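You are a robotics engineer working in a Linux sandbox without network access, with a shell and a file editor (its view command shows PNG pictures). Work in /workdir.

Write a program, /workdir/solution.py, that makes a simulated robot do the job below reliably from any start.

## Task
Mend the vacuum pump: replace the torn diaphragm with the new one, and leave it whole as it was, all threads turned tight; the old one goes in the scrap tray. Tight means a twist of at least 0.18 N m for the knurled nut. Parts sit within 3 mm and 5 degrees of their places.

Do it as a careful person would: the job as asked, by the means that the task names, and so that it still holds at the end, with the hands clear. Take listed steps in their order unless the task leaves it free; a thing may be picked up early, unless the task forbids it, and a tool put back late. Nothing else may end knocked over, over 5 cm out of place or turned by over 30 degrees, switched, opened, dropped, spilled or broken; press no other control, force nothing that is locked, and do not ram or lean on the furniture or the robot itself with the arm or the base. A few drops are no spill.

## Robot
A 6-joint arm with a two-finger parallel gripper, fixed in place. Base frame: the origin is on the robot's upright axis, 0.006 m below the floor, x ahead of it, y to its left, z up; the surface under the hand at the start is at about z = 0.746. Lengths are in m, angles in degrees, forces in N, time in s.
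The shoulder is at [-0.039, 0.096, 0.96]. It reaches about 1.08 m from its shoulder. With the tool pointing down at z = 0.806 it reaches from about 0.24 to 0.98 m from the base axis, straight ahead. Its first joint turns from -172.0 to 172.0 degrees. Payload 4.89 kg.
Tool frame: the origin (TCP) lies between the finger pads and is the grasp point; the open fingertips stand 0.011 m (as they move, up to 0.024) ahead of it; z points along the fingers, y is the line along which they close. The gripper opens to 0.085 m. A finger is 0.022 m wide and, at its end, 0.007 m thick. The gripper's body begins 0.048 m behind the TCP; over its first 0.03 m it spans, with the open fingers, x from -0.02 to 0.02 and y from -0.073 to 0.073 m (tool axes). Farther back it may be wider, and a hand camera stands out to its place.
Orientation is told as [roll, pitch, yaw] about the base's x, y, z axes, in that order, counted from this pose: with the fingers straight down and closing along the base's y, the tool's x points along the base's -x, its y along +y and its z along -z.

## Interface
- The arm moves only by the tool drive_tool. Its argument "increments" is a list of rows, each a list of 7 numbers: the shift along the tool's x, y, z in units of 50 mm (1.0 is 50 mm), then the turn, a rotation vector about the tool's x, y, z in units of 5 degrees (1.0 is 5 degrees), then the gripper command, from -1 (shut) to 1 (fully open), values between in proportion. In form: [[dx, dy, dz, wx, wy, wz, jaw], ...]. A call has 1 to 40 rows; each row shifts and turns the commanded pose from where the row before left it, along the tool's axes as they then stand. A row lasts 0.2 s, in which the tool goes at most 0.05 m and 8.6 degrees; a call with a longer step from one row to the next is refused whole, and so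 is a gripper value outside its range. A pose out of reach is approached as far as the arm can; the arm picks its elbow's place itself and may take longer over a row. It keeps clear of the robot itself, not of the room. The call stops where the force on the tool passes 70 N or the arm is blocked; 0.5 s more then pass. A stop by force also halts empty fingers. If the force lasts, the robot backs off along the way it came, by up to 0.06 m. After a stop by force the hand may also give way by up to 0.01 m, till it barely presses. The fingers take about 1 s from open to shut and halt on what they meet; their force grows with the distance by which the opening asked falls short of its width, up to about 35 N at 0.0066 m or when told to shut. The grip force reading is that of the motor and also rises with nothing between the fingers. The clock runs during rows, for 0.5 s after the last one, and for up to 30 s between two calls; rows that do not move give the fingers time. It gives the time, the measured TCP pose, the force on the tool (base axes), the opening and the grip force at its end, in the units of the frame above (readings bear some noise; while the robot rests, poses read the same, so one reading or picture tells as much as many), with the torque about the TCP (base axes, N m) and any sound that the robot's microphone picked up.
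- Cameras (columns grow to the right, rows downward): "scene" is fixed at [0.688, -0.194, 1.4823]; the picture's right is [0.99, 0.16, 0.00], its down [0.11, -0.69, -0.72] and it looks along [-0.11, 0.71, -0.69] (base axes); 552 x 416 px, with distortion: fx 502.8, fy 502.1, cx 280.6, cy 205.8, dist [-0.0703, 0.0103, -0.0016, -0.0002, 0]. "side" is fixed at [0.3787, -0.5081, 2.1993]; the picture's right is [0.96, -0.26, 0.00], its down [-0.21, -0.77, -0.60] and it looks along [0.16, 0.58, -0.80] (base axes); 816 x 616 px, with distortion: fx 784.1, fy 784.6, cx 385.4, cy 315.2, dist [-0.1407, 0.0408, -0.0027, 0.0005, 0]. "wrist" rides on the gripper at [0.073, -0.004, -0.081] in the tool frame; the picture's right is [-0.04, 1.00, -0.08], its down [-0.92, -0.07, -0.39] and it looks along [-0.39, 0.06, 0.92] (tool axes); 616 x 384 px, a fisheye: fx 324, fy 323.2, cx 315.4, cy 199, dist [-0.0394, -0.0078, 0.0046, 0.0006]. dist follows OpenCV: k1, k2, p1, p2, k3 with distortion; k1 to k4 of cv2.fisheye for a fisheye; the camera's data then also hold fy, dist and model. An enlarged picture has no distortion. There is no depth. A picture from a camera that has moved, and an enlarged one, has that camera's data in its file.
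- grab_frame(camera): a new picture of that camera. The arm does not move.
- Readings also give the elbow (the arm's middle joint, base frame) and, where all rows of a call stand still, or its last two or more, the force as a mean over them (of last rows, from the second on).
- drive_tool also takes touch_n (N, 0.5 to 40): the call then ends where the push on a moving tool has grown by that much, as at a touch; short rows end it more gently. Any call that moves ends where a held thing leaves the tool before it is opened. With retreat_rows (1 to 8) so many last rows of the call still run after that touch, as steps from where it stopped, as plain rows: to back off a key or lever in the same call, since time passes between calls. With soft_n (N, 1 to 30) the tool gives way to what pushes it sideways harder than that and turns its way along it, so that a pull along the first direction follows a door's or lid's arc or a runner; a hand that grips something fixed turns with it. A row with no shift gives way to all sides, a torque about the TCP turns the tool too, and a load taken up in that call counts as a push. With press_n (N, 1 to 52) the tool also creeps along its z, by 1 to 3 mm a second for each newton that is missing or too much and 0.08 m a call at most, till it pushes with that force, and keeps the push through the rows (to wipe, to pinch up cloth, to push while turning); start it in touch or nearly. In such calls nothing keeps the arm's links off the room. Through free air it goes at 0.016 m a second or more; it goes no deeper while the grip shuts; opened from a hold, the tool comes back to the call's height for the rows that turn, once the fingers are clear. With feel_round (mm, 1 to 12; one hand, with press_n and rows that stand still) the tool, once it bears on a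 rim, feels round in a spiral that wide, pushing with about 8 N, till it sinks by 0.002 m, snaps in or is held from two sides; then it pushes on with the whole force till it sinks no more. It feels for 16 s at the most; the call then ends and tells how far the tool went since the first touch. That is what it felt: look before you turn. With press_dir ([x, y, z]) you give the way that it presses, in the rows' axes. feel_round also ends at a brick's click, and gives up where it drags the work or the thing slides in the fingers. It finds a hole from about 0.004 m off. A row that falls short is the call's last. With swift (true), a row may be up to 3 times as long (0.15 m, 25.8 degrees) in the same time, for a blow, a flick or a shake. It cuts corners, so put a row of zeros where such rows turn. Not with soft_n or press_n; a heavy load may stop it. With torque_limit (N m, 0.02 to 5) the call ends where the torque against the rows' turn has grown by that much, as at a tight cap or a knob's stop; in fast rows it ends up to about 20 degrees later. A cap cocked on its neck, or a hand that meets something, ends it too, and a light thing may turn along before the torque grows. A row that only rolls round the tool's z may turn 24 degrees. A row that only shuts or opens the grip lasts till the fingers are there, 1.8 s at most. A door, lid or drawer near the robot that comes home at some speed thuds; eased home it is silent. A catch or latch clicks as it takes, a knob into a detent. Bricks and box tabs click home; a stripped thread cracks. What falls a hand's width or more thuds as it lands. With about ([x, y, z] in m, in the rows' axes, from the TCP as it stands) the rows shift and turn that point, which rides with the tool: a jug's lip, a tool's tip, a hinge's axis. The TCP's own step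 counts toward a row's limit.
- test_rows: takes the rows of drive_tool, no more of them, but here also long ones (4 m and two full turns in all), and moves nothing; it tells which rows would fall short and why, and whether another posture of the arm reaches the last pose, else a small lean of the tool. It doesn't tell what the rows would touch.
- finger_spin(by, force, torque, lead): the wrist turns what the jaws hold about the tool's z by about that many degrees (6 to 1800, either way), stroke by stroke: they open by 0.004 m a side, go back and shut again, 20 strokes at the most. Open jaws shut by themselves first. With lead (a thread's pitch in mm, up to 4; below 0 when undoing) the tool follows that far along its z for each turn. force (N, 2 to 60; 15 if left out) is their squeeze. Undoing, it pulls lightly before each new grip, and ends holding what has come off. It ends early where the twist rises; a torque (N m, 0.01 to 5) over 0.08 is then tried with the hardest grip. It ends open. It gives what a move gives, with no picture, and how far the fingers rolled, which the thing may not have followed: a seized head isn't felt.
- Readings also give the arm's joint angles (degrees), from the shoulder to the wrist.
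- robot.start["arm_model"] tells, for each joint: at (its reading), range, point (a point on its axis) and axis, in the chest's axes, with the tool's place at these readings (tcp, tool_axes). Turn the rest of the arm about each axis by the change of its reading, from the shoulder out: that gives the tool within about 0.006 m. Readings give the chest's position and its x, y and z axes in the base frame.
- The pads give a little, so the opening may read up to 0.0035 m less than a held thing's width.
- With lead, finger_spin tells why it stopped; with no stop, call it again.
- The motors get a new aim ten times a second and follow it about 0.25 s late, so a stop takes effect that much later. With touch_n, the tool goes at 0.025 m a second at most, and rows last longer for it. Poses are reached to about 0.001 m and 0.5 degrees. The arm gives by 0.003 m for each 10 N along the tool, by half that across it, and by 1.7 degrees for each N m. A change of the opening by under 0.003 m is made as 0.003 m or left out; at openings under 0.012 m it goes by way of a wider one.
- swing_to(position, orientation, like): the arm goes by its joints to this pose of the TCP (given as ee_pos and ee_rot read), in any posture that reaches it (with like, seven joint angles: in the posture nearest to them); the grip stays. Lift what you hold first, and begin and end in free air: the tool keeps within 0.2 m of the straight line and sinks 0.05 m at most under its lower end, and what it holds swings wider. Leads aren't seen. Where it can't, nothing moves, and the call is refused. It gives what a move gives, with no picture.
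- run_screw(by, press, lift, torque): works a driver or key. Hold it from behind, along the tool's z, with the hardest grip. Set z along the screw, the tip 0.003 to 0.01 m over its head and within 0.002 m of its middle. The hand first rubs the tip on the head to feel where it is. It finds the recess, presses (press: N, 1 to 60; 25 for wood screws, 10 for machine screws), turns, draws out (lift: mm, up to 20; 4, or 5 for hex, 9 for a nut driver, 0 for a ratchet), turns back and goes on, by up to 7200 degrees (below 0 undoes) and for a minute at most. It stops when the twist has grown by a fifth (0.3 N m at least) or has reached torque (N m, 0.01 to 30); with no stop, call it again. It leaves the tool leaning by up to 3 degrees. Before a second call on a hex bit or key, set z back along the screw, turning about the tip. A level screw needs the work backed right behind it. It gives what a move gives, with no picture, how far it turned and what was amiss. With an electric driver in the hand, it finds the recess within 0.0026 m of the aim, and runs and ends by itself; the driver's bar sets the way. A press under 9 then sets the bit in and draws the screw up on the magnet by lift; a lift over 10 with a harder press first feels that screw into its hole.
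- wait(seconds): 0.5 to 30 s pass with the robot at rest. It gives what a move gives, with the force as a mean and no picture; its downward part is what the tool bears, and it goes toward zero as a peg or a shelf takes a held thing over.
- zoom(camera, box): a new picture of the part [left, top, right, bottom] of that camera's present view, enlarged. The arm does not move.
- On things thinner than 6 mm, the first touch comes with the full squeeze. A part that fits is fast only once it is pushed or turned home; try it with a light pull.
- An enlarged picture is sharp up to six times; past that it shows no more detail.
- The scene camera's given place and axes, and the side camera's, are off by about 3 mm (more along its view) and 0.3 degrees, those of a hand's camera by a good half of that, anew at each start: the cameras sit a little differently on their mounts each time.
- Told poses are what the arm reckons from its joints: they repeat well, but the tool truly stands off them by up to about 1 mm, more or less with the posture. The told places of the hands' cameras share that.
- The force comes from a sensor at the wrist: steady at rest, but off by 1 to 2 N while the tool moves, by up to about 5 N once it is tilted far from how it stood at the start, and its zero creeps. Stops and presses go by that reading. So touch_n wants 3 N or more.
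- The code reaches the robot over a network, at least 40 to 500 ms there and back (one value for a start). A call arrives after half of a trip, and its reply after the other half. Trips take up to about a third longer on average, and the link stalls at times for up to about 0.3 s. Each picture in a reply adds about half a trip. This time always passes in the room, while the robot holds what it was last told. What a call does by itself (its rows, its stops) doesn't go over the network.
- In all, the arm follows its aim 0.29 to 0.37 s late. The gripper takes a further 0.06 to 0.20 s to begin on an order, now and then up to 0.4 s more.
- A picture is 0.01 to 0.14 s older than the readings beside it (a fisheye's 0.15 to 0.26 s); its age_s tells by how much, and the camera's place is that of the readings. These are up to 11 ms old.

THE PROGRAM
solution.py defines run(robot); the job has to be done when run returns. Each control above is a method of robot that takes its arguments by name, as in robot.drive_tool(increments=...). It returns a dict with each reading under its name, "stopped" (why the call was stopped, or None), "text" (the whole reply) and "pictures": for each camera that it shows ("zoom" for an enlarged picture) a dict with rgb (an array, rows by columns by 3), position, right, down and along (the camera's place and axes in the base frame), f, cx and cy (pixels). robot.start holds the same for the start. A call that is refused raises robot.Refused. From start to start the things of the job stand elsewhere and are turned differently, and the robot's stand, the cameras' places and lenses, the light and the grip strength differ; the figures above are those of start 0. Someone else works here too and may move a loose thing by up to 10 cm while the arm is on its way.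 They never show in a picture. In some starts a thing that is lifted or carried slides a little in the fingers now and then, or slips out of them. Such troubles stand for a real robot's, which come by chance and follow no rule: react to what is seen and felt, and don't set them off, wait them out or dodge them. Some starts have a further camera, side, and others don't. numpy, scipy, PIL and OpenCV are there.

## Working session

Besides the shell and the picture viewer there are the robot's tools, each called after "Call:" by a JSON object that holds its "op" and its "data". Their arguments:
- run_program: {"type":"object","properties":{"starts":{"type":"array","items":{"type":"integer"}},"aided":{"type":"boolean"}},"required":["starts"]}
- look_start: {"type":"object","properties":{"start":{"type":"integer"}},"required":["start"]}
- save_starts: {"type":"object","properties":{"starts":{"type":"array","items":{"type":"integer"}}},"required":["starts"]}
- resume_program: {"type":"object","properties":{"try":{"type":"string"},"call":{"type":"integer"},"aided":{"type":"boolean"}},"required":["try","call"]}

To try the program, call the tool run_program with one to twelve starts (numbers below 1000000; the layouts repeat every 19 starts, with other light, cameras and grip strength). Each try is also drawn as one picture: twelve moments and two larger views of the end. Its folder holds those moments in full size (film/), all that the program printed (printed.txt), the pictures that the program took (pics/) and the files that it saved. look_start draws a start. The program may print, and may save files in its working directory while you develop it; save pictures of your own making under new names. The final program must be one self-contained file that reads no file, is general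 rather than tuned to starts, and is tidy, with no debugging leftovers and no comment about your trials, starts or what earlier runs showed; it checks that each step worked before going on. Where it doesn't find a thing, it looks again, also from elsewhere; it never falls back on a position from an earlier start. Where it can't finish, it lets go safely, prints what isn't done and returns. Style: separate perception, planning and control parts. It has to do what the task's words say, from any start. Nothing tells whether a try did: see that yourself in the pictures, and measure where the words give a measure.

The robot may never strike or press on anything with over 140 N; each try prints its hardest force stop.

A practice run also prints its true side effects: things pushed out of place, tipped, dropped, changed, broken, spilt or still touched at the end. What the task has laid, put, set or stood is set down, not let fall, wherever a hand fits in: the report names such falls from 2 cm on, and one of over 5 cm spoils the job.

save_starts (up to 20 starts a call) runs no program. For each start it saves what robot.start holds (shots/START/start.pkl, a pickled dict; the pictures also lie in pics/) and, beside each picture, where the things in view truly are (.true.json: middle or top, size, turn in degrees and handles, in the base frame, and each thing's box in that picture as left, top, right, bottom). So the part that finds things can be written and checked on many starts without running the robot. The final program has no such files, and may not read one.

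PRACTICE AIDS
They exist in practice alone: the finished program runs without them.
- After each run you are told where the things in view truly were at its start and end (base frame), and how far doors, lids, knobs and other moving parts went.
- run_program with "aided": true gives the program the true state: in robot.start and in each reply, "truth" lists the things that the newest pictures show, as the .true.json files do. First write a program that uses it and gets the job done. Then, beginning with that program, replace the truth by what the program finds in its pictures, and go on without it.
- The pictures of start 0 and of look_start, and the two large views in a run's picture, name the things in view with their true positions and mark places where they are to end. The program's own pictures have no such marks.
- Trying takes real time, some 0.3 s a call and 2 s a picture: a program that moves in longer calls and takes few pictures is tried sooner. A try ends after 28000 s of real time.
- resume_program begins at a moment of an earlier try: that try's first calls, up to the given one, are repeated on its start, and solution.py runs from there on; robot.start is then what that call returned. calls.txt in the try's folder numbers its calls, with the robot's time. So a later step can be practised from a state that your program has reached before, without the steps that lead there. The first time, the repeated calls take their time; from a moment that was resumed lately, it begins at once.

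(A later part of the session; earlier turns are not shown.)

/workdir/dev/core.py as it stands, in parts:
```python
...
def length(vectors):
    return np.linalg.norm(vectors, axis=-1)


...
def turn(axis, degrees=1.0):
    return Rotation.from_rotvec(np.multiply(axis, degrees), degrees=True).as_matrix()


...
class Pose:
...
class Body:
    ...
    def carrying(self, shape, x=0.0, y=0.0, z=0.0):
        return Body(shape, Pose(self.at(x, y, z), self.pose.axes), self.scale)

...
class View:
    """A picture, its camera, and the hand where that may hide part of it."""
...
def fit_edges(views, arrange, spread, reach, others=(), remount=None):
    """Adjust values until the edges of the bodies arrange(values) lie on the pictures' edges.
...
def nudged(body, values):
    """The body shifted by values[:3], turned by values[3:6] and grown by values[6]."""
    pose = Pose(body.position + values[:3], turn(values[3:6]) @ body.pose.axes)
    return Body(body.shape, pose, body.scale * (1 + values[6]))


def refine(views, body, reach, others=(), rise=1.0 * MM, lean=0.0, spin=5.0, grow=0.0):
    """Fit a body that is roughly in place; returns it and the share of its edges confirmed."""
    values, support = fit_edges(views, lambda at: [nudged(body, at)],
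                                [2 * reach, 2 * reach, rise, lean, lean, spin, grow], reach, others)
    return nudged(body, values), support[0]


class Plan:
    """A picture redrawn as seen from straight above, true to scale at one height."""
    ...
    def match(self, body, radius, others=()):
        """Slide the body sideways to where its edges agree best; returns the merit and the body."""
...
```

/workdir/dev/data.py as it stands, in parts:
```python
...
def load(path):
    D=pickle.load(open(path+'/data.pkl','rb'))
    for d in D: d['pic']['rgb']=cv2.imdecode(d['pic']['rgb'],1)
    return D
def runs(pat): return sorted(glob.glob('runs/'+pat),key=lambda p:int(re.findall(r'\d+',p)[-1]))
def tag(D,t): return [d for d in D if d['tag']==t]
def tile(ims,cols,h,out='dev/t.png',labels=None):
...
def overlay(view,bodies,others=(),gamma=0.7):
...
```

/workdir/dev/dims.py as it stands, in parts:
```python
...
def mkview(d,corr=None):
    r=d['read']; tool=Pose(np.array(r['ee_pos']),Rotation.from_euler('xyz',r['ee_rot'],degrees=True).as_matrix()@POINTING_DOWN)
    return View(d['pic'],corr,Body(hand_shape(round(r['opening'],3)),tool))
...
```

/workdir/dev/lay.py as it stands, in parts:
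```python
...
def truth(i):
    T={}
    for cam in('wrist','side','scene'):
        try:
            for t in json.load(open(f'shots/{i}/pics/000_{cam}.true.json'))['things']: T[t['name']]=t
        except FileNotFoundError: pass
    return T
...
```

View /workdir/dev/t.png

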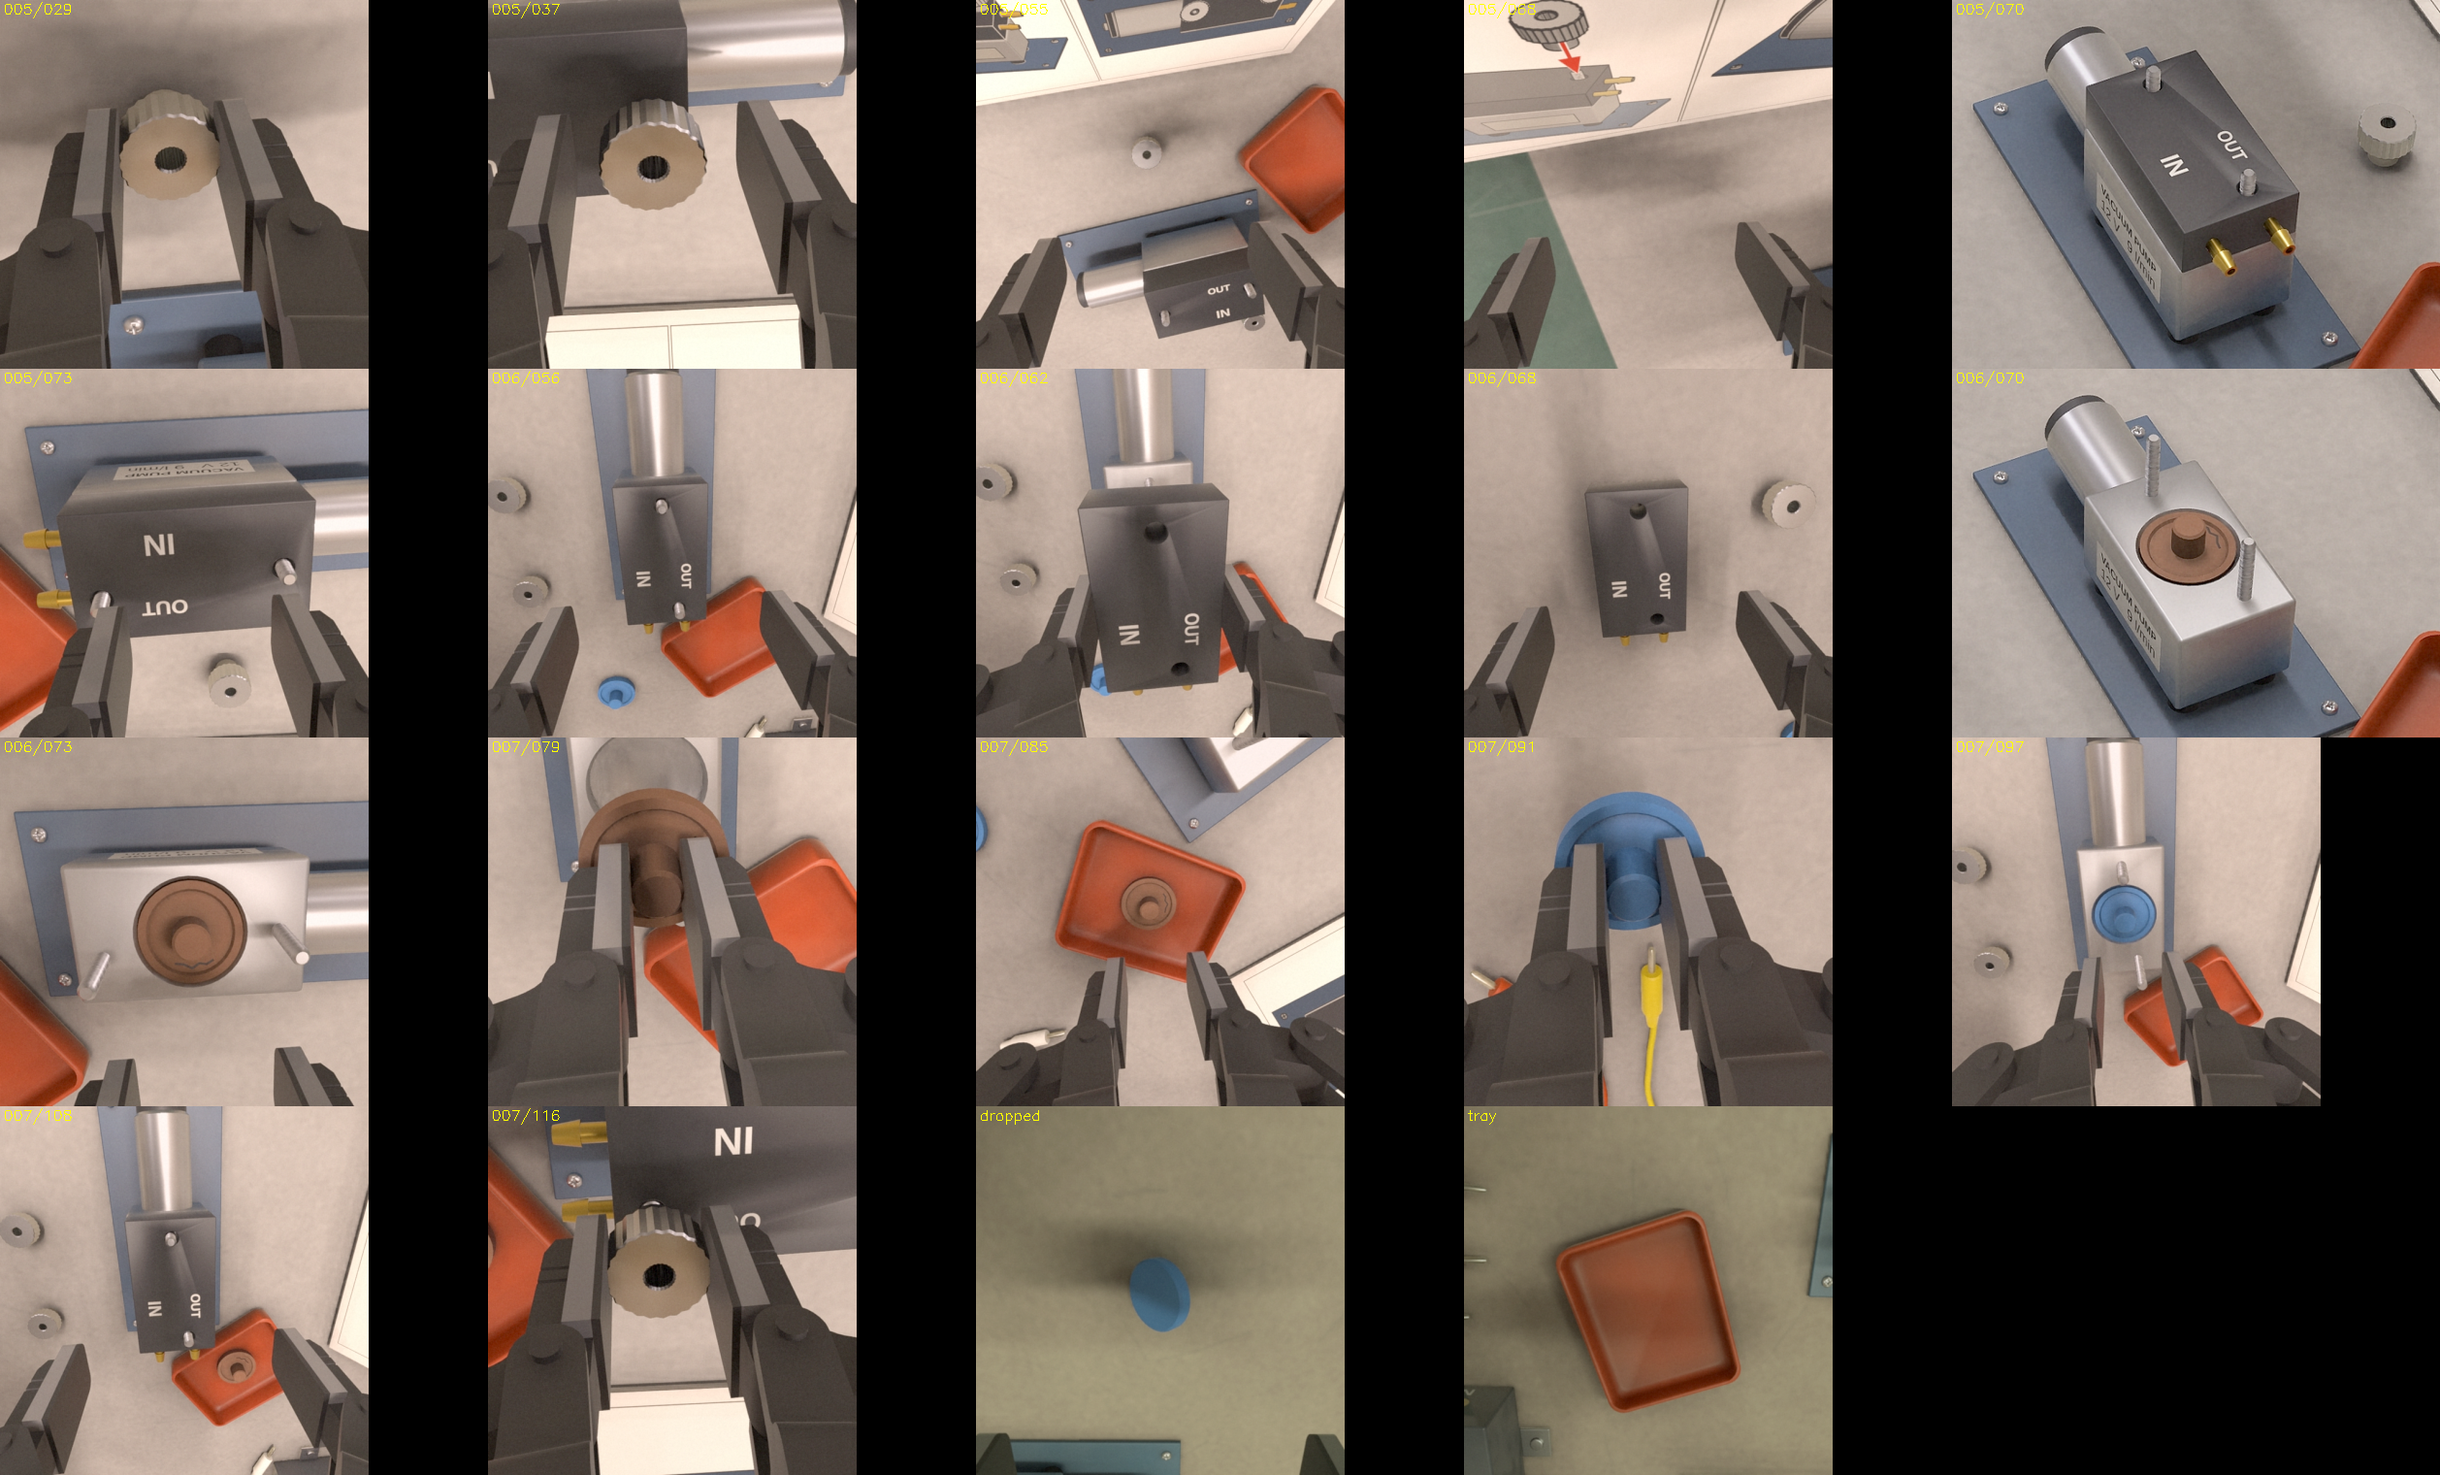

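```bash
cd /workdir && cat runs/005_start0/pics/070_zoom.json; echo; cat > dev/d3.py <<'EOF'
import sys,json; sys.path.insert(0,'dev')
from data import *; from core import *; from lay import truth
def pic(f):
    j=json.load(open(f+'.json')); j['rgb']=cv2.imread(f+'.png')[:,:,::-1]; return j
h=truth(0)['pump head']; s=h['size'][0]/106; R=turn(UP,h['yaw'])
P=Body(PUMP,Pose(np.array(h['centre'])-R@np.array([8,0,69])*s,R),s)
ims=[]
V=View(pic('runs/005_start0/pics/070_zoom'))
arr=lambda v:[nudged(P,v),nudged(P,v).carrying(HEAD,0,0,57)]
v,sup=fit_edges([V],arr,[.005,.005,.001,.3,.3,3,.01],0.005); B=arr(v); print(sup)
pl=Plan(V,B[0].at(0,100,0),0.08,0.0007); m,n=pl.match(B[0].carrying(NUT,0,100,0),0.04); n,su=refine([V],n,0.002); print(m,su)
ims.append(overlay(V,B+[n]))
V=View(pic('runs/006_start0/pics/070_zoom'))
ims.append(overlay(V,[B[0],B[0].carrying(DIAPHRAGM,0,0,50)]))
V=View(pic('runs/006_start0/pics/068_zoom'))
pl=Plan(V,P.at(0,-160,0),0.2,0.001); m,n=pl.match(P.carrying(HEAD,0,-190,0),0.06); n,su=refine([V],n,0.003,rise=0.003); print(m,su)
m,k=pl.match(P.carrying(NUT,-34,-110,0),0.03); k,su=refine([V],k,0.003,rise=0.003); print(m,su)
ims.append(overlay(V,[n,k])[150:500,170:616])
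ims.append(ims[0][90:210,430:552])
tile(ims,2,830)
EOF
python dev/d3.py
```

```text
{"position": [0.688, -0.194, 1.4823], "right": [0.9876, 0.1571, 0.0], "down": [0.1091, -0.6857, -0.7196], "along": [-0.1131, 0.7107, -0.6944], "f": 2611.6, "cx": 122.8, "cy": 45.6, "age_s": 0.05}
[0.66176471 0.79657795]
0.5497274994850159 0.7368421052631579
0.6987194418907166 0.8004807692307693
0.5958244800567627 0.7037037037037037
```

View /workdir/dev/t.png

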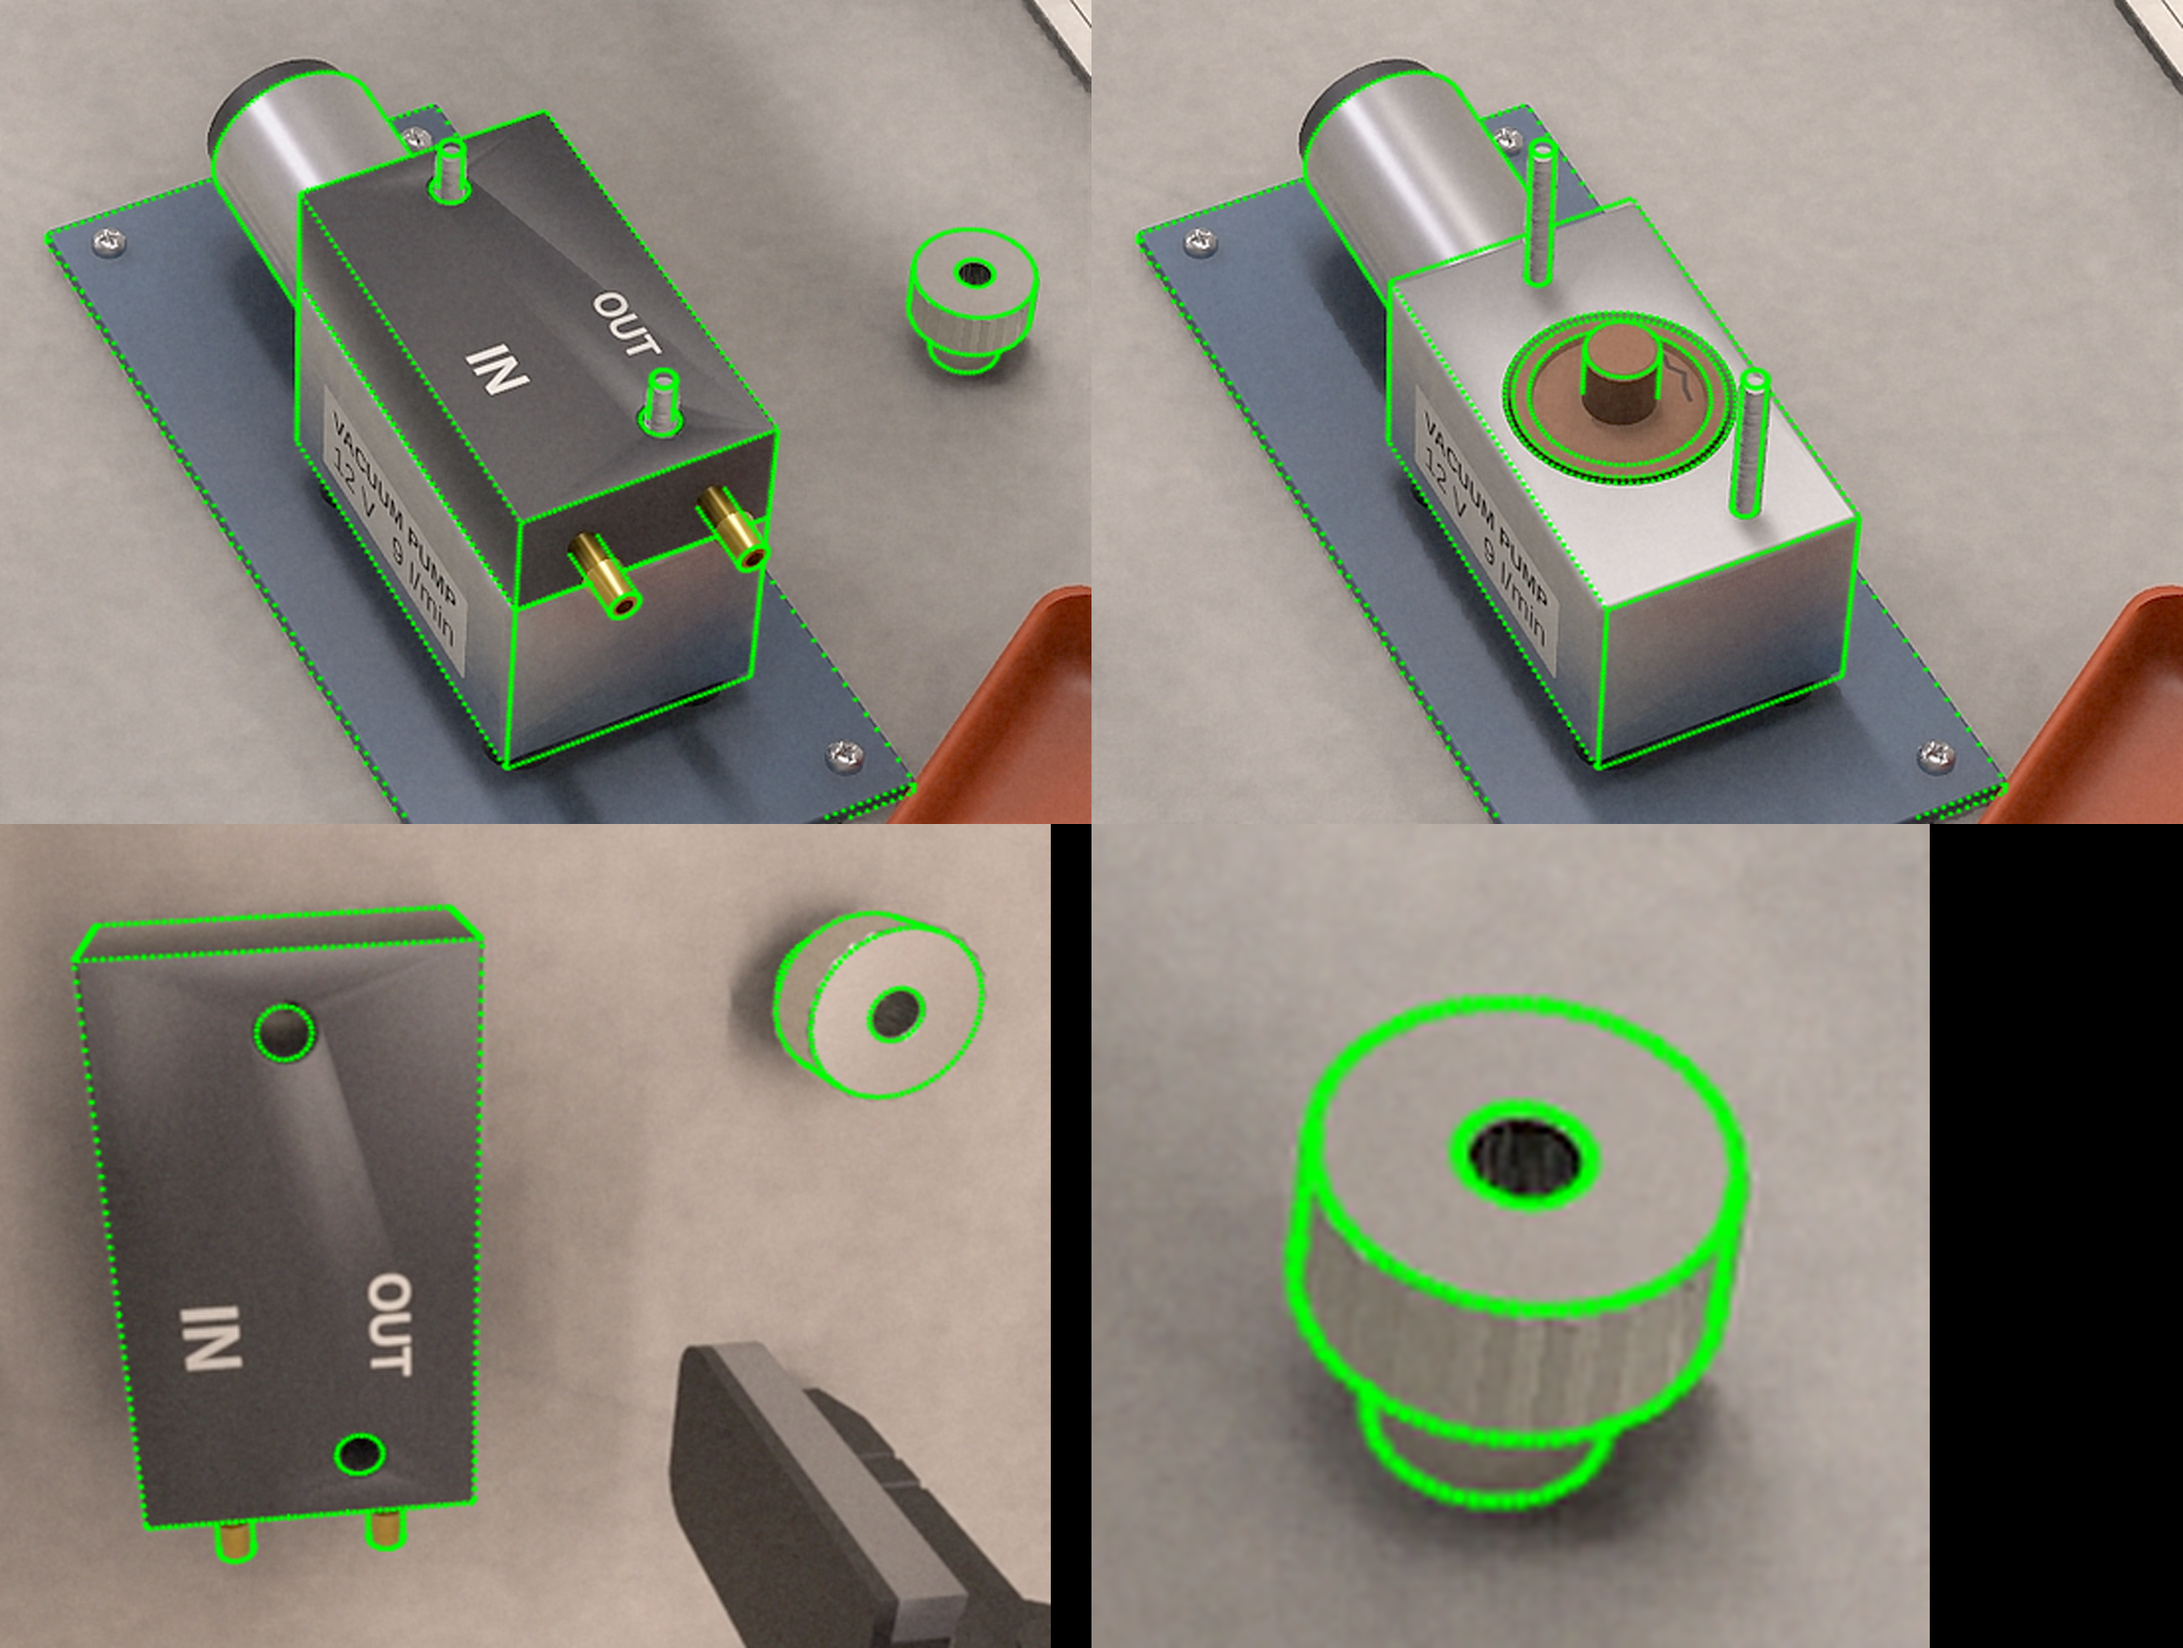

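```bash
cd /workdir && grep -h "finger" runs/00[34567]_start0/printed.txt | cut -c1-420; tail -n 3 runs/009_start10/printed.txt | tr -s ' ' | cut -c1-900; tail -n 3 runs/009_start8/printed.txt | tr -s ' '| cut -c1-1200; python - <<'EOF'
import pickle
s=pickle.load(open('/workdir/shots/0/start.pkl','rb')); print(s['arm_model']); print([k for k in s]); print({k:v for k,v in s['pictures']['wrist'].items() if k!='rgb'})
EOF
```

```text
>> finger_spin {'by': -360, 'lead': -1.5, 'force': 30} | clock: 58.1 ; ee_pos: [0.6696, 0.4061, 0.8577] ; ee_rot: [0.5, 0.2, 33.8] ; force: [0.3, -0.5, -0.4] ; mean force: [0.57, -0.61, -0.51] ; torque: [0.07, 0.08, -0.01] ; opening: 0.036 ; grip_force: 0.1 ; joint angles: [23.0, 40.3, 0.0, 77.7, 117.7, 89.6, -10.8] ; fingers rolled: -360.0 ; strokes: 5 []
>> finger_spin {'by': -720, 'lead': -1.5} | clock: 128.8 ; ee_pos: [0.6695, 0.4056, 0.8605] ; ee_rot: [1.0, 0.0, 33.9] ; force: [0.6, -0.7, -0.4] ; mean force: [0.65, -0.54, -0.29] ; torque: [0.11, 0.1, -0.02] ; opening: 0.036 ; grip_force: 0.1 ; joint angles: [22.8, 40.0, 0.0, 77.8, 117.6, 89.0, -11.1] ; fingers rolled: -720.0 ; strokes: 6 []
>> finger_spin {'by': -1800, 'lead': -1.5} | clock: 202.9 ; ee_pos: [0.669, 0.4054, 0.864] ; ee_rot: [-0.5, -0.7, 173.4] ; force: [1.2, 0.0, -0.1] ; mean force: [1.12, -0.03, -0.13] ; torque: [0.01, 0.17, -0.03] ; opening: 0.036 ; grip_force: 0.0 ; joint angles: [22.9, 39.8, 0.0, 77.5, 117.0, 89.2, -150.5] ; fingers rolled: -860.0 ; strokes: 6 []
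>> finger_spin {'by': -1800, 'lead': -1.0} | clock: 265.6 ; ee_pos: [0.6697, 0.4059, 0.8708] ; ee_rot: [0.8, -0.8, 173.3] ; force: [0.9, -0.4, -0.8] ; torque: [0.06, 0.15, -0.03] ; opening: 0.0244 ; grip_force: 35.4 ; joint angles: [23.2, 39.9, 0.0, 76.1, 114.9, 90.3, -150.1] ; fingers rolled: -720.0 ; strokes: 5 ; stopped: it has come off its thread and is still held []
>> finger {'by': -1800, 'lead': -1.0} 359.3 [0.6257, 0.4557, 0.8587] [-1.0, 0.5, -176.5] err [ 0.7 -1.3  1.7] F [0.66, -0.44, 0.31] [0.05, 0.09, -0.02] 0.0344 0.2 j6 -155.5 fingers rolled: -870.0 ; strokes: 6
>> finger {'by': -1800, 'lead': -1.0} 422.4 [0.6261, 0.4559, 0.8609] [-0.6, -0.7, -176.5] err [0.4 0.2 2.2] F [0.38, -0.28, 0.33] [0.07, 0.09, -0.02] 0.0344 0.0 j6 -155.5 fingers rolled: -720.0 ; strokes: 5
>> finger {'by': -1800, 'lead': -1.0} 487.3 [0.6259, 0.4562, 0.8633] [0.0, -0.7, -176.4] err [-0.2  0.3  2.4] F [0.09, -0.02, 0.02] [0.02, 0.02, -0.02] 0.0344 0.0 j6 -155.4 fingers rolled: -720.0 ; strokes: 5
>> finger {'by': -1800, 'lead': -1.0} 505.3 [0.6264, 0.4564, 0.8683] [0.0, -0.6, -176.4] err [0.5 0.2 5. ] F [0.8, -0.7, -0.6] [0.11, 0.11, -0.04] 0.0224 34.4 j6 -155.5 fingers rolled: -180.0 ; strokes: 2 ; stopped: it has come off its thread and is still held
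>> finger {'by': 1800, 'lead': 1.0, 'torque': 0.25} 696.1 0.669 0.4056 0.8604 R -0.1 0.1 -125.6 F 0.7 -0.6 0.4 T 0.08 0.09 -0.04 op 0.036 0.0 fingers rolled: 1060.0 ; strokes: 7
>> finger {'by': 1800, 'lead': 1.0, 'torque': 0.25} 760.8 0.6684 0.4057 0.8594 R 0.7 -0.3 -125.4 F 0.6 -0.1 -0.2 T 0.0 0.09 -0.03 op 0.036 0.1 fingers rolled: 900.0 ; strokes: 6
>> finger {'by': 1800, 'lead': 1.0, 'torque': 0.25} 823.1 0.6694 0.4058 0.8577 R -0.6 -0.5 -20.7 F 0.6 -0.6 0.2 T 0.07 0.1 -0.03 op 0.0364 0.1 fingers rolled: 648.0 ; strokes: 6 ; stopped: the twist at the wrist rose to the torque asked for
[('at', [0.0, 0.0, 0.0]), (1.0, 0.0, 24.0, 0, 0.0131, None), (1.0, 0.0, 24.0, 0, 0.0131, None), (1.0, -0.0, 23.0, 0, 0.0131, None), (1.0, -1.0, 23.0, 0, 0.0131, None), (1.0, -1.0, 24.0, 0, 0.0131, None), ('at', [23.0, 4.0, 0.0]), (0.0, -0.0, 24.0, 0, 0.0131, None), (0.0, -0.0, 23.0, 0, 0.0131, None), (1.0, -1.0, 24.0, 0, 0.0131, None), (1.0, -0.0, 24.0, 0, 0.0131, None), (1.0, -0.0, 24.0, 0, 0.0131, None), ('at', [1.0, 0.0, 0.0]), (-0.0, -0.0, 23.0, 0, 0.0131, None), (-1.0, -0.0, 24.0, 0, 0.0131, None), (-0.0, -1.0, 24.0, 0, 0.0131, None), (-0.0, 0.0, 23.0, 0, 0.0131, None), (-0.0, -1.0, 24.0, 0, 0.0131, None), ('at', [0.0, 0.0, 0.0]), (1.0, 0.0, 24.0, 0, 0.0131, None), (0.0, -1.0, 24.0, 0, 0.0131, None), (-0.0, -1.0, 24.0, 0, 0.0131, None), (0.0, -0.0, 23.0, 0, 0.0131, None), (-0.0, -0.0, 24.0, 0, 0.0131, None)]
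 
[(6,('at',[23,4,0.0]))]
[('at', [0.0, 0.0, 0.0]), (-0.0, 0.0, 24.0, 0, 0.014, None), (-1.0, 1.0, 24.0, 0, 0.014, None), (-1.0, 0.0, 23.0, 0, 0.014, None), (-1.0, -0.0, 24.0, 1, 0.014, None), (-1.0, -0.0, 24.0, 0, 0.014, None), ('at', [0.0, 0.0, 0.0]), (0.0, 0.0, 24.0, 0, 0.014, None), (0.0, 0.0, 24.0, 0, 0.014, None), (-0.0, 1.0, 24.0, 2, 0.014, None), (-0.0, -0.0, 23.0, 2, 0.014, None), (0.0, 1.0, 24.0, 2, 0.014, None), ('at', [0.0, 0.0, 0.0]), (-0.0, 0.0, 25.0, 0, 0.014, None), (1.0, -0.0, 24.0, 0, 0.014, None), (-0.0, -0.0, 24.0, 0, 0.014, None), (1.0, 0.0, 25.0, 0, 0.014, None), (-0.0, 0.0, 25.0, 0, 0.014, None), ('at', [0.0, 0.0, 0.0]), (-0.0, 1.0, 24.0, 0, 0.014, None), (-1.0, -0.0, 24.0, 0, 0.014, None), (0.0, -0.0, 24.0, 0, 0.014, None), (-1.0, 0.0, 23.0, 1, 0.014, None), (-0.0, -0.0, 24.0, 0, 0.014, None)]
 
[(4,(-1,-0,24,1,0.014)),(9,(-0,1,24,2,0.014)),(10,(-0,-0,23,2,0.014)),(11,(0,1,24,2,0.014)),(22,(-1,0,23,1,0.014))]
{'at': [45.89, 15.1, 0.0, 89.53, 104.55, 89.98, 46.04], 'range': [[-170.0, 170.0], [-95.0, 112.0], [0.0, 0.0], [2.0, 164.0], [-66.0, 273.0], [-170.0, 170.0], [-175.0, 175.0]], 'point': [[0.06, 0.0, 0.0], [-0.0391, 0.0961, 0.0], [-0.0391, 0.0961, 0.0], [0.132, 0.0843, 0.4103], [0.396, 0.3567, 0.3113], [0.3048, 0.4451, 0.3113], [0.3743, 0.5168, 0.2112]], 'axis': [[0.0, 0.0, 1.0], [-0.718, 0.696, 0.0], [0.0, 0.0, 0.0], [-0.718, 0.696, 0.0], [0.718, -0.696, 0.0], [-0.696, -0.718, 0.0013], [-0.0011, -0.0007, -1.0]], 'slides': [False, False, False, False, False, False, False], 'tcp': [0.3741, 0.5167, 0.0692], 'tool_axes': [[-1.0, 0.0025, 0.0011], [0.0025, 1.0, -0.0007], [-0.0011, -0.0007, -1.0]]}
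['stopped', 'text', 'clock', 'ee_pos', 'ee_rot', 'force', 'torque', 'opening', 'grip_force', 'joint angles', 'elbow', 'chest position', 'chest axes', 'pictures', 'arm_model']
{'position': array([0.3013, 0.5139, 1.111 ]), 'right': array([0.0425, 0.9962, 0.076 ]), 'down': array([ 0.9211, -0.0685,  0.3832]), 'along': array([ 0.3869,  0.0537, -0.9206]), 'f': 324.0, 'cx': 315.4, 'cy': 199.0, 'fy': 323.2, 'dist': array([-0.0394, -0.0078,  0.0046,  0.0006]), 'model': 'fisheye', 'age_s': 0.199}
```

```bash
cd /workdir && cat > dev/f2.py <<'EOF'
import sys,time,json; sys.path.insert(0,'dev')
from data import *; from core import *; from dims import mkview; from lay import truth
ims=[];L=[]
for path in runs('00[89]_*'):
    D=load(path); i=int(re.findall(r'\d+',path)[-1]); T=truth(i); h=T['pump head']; s=h['size'][0]/106; R=turn(UP,h['yaw'])
    P=Body(PUMP,Pose(np.array(h['centre'])-R@np.array([8,0,69])*s,R),s)
    V=mkview(tag(D,'survey')[0]); pl=Plan(V,P.position,0.45,0.003)
    shade=np.log(cv2.GaussianBlur(pl.rgb,(0,0),0.8)+12)
    slope=np.hypot(*(length(cv2.Sobel(shade,cv2.CV_32F,*o,scale=1/8)) for o in((1,0),(0,1))))
    near=pl.seen&(length(pl.points-P.position)<0.25)
    smooth=pl.seen&(slope<0.045)
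    smooth=ndimage.binary_opening(smooth,iterations=3)
    lab,n=ndimage.label(smooth); k=np.bincount(lab[near&smooth]).argmax()
    free=lab==k
    print(i,np.round(np.percentile(slope[free],[50,90,99]),3),np.round(np.median(pl.rgb[free],0)))
    im=255*(pl.rgb/255)**.7; im[~pl.seen]*=.4
    cs,_=cv2.findContours(free.astype(np.uint8),cv2.RETR_LIST,cv2.CHAIN_APPROX_NONE); im=np.ascontiguousarray(im.astype(np.uint8)); cv2.drawContours(im,cs,-1,(0,255,0),1)
    ims.append(im[::-1]); L.append(i)
tile(ims,4,450,labels=L)
EOF
python dev/f2.py
```

```text
1 [0.011 0.023 0.041] [160. 153. 128.]
2 [0.01  0.025 0.042] [159. 156. 123.]
3 [0.01  0.024 0.042] [145. 131. 112.]
4 [0.009 0.022 0.041] [150. 140. 102.]
5 [0.009 0.023 0.041] [203. 202. 191.]
6 [0.009 0.025 0.041] [173. 150. 128.]
7 [0.009 0.024 0.041] [167. 155. 142.]
8 [0.01  0.023 0.04 ] [184. 175. 152.]
9 [0.009 0.024 0.041] [191. 173. 145.]
10 [0.01  0.024 0.041] [125. 110.  82.]
11 [0.009 0.022 0.04 ] [175. 160. 152.]
12 [0.008 0.02  0.041] [189. 179. 137.]
13 [0.01  0.026 0.042] [196. 184. 161.]
14 [0.009 0.023 0.04 ] [184. 158. 152.]
15 [0.009 0.023 0.041] [207. 183. 166.]
16 [0.011 0.026 0.041] [145. 132. 101.]
```

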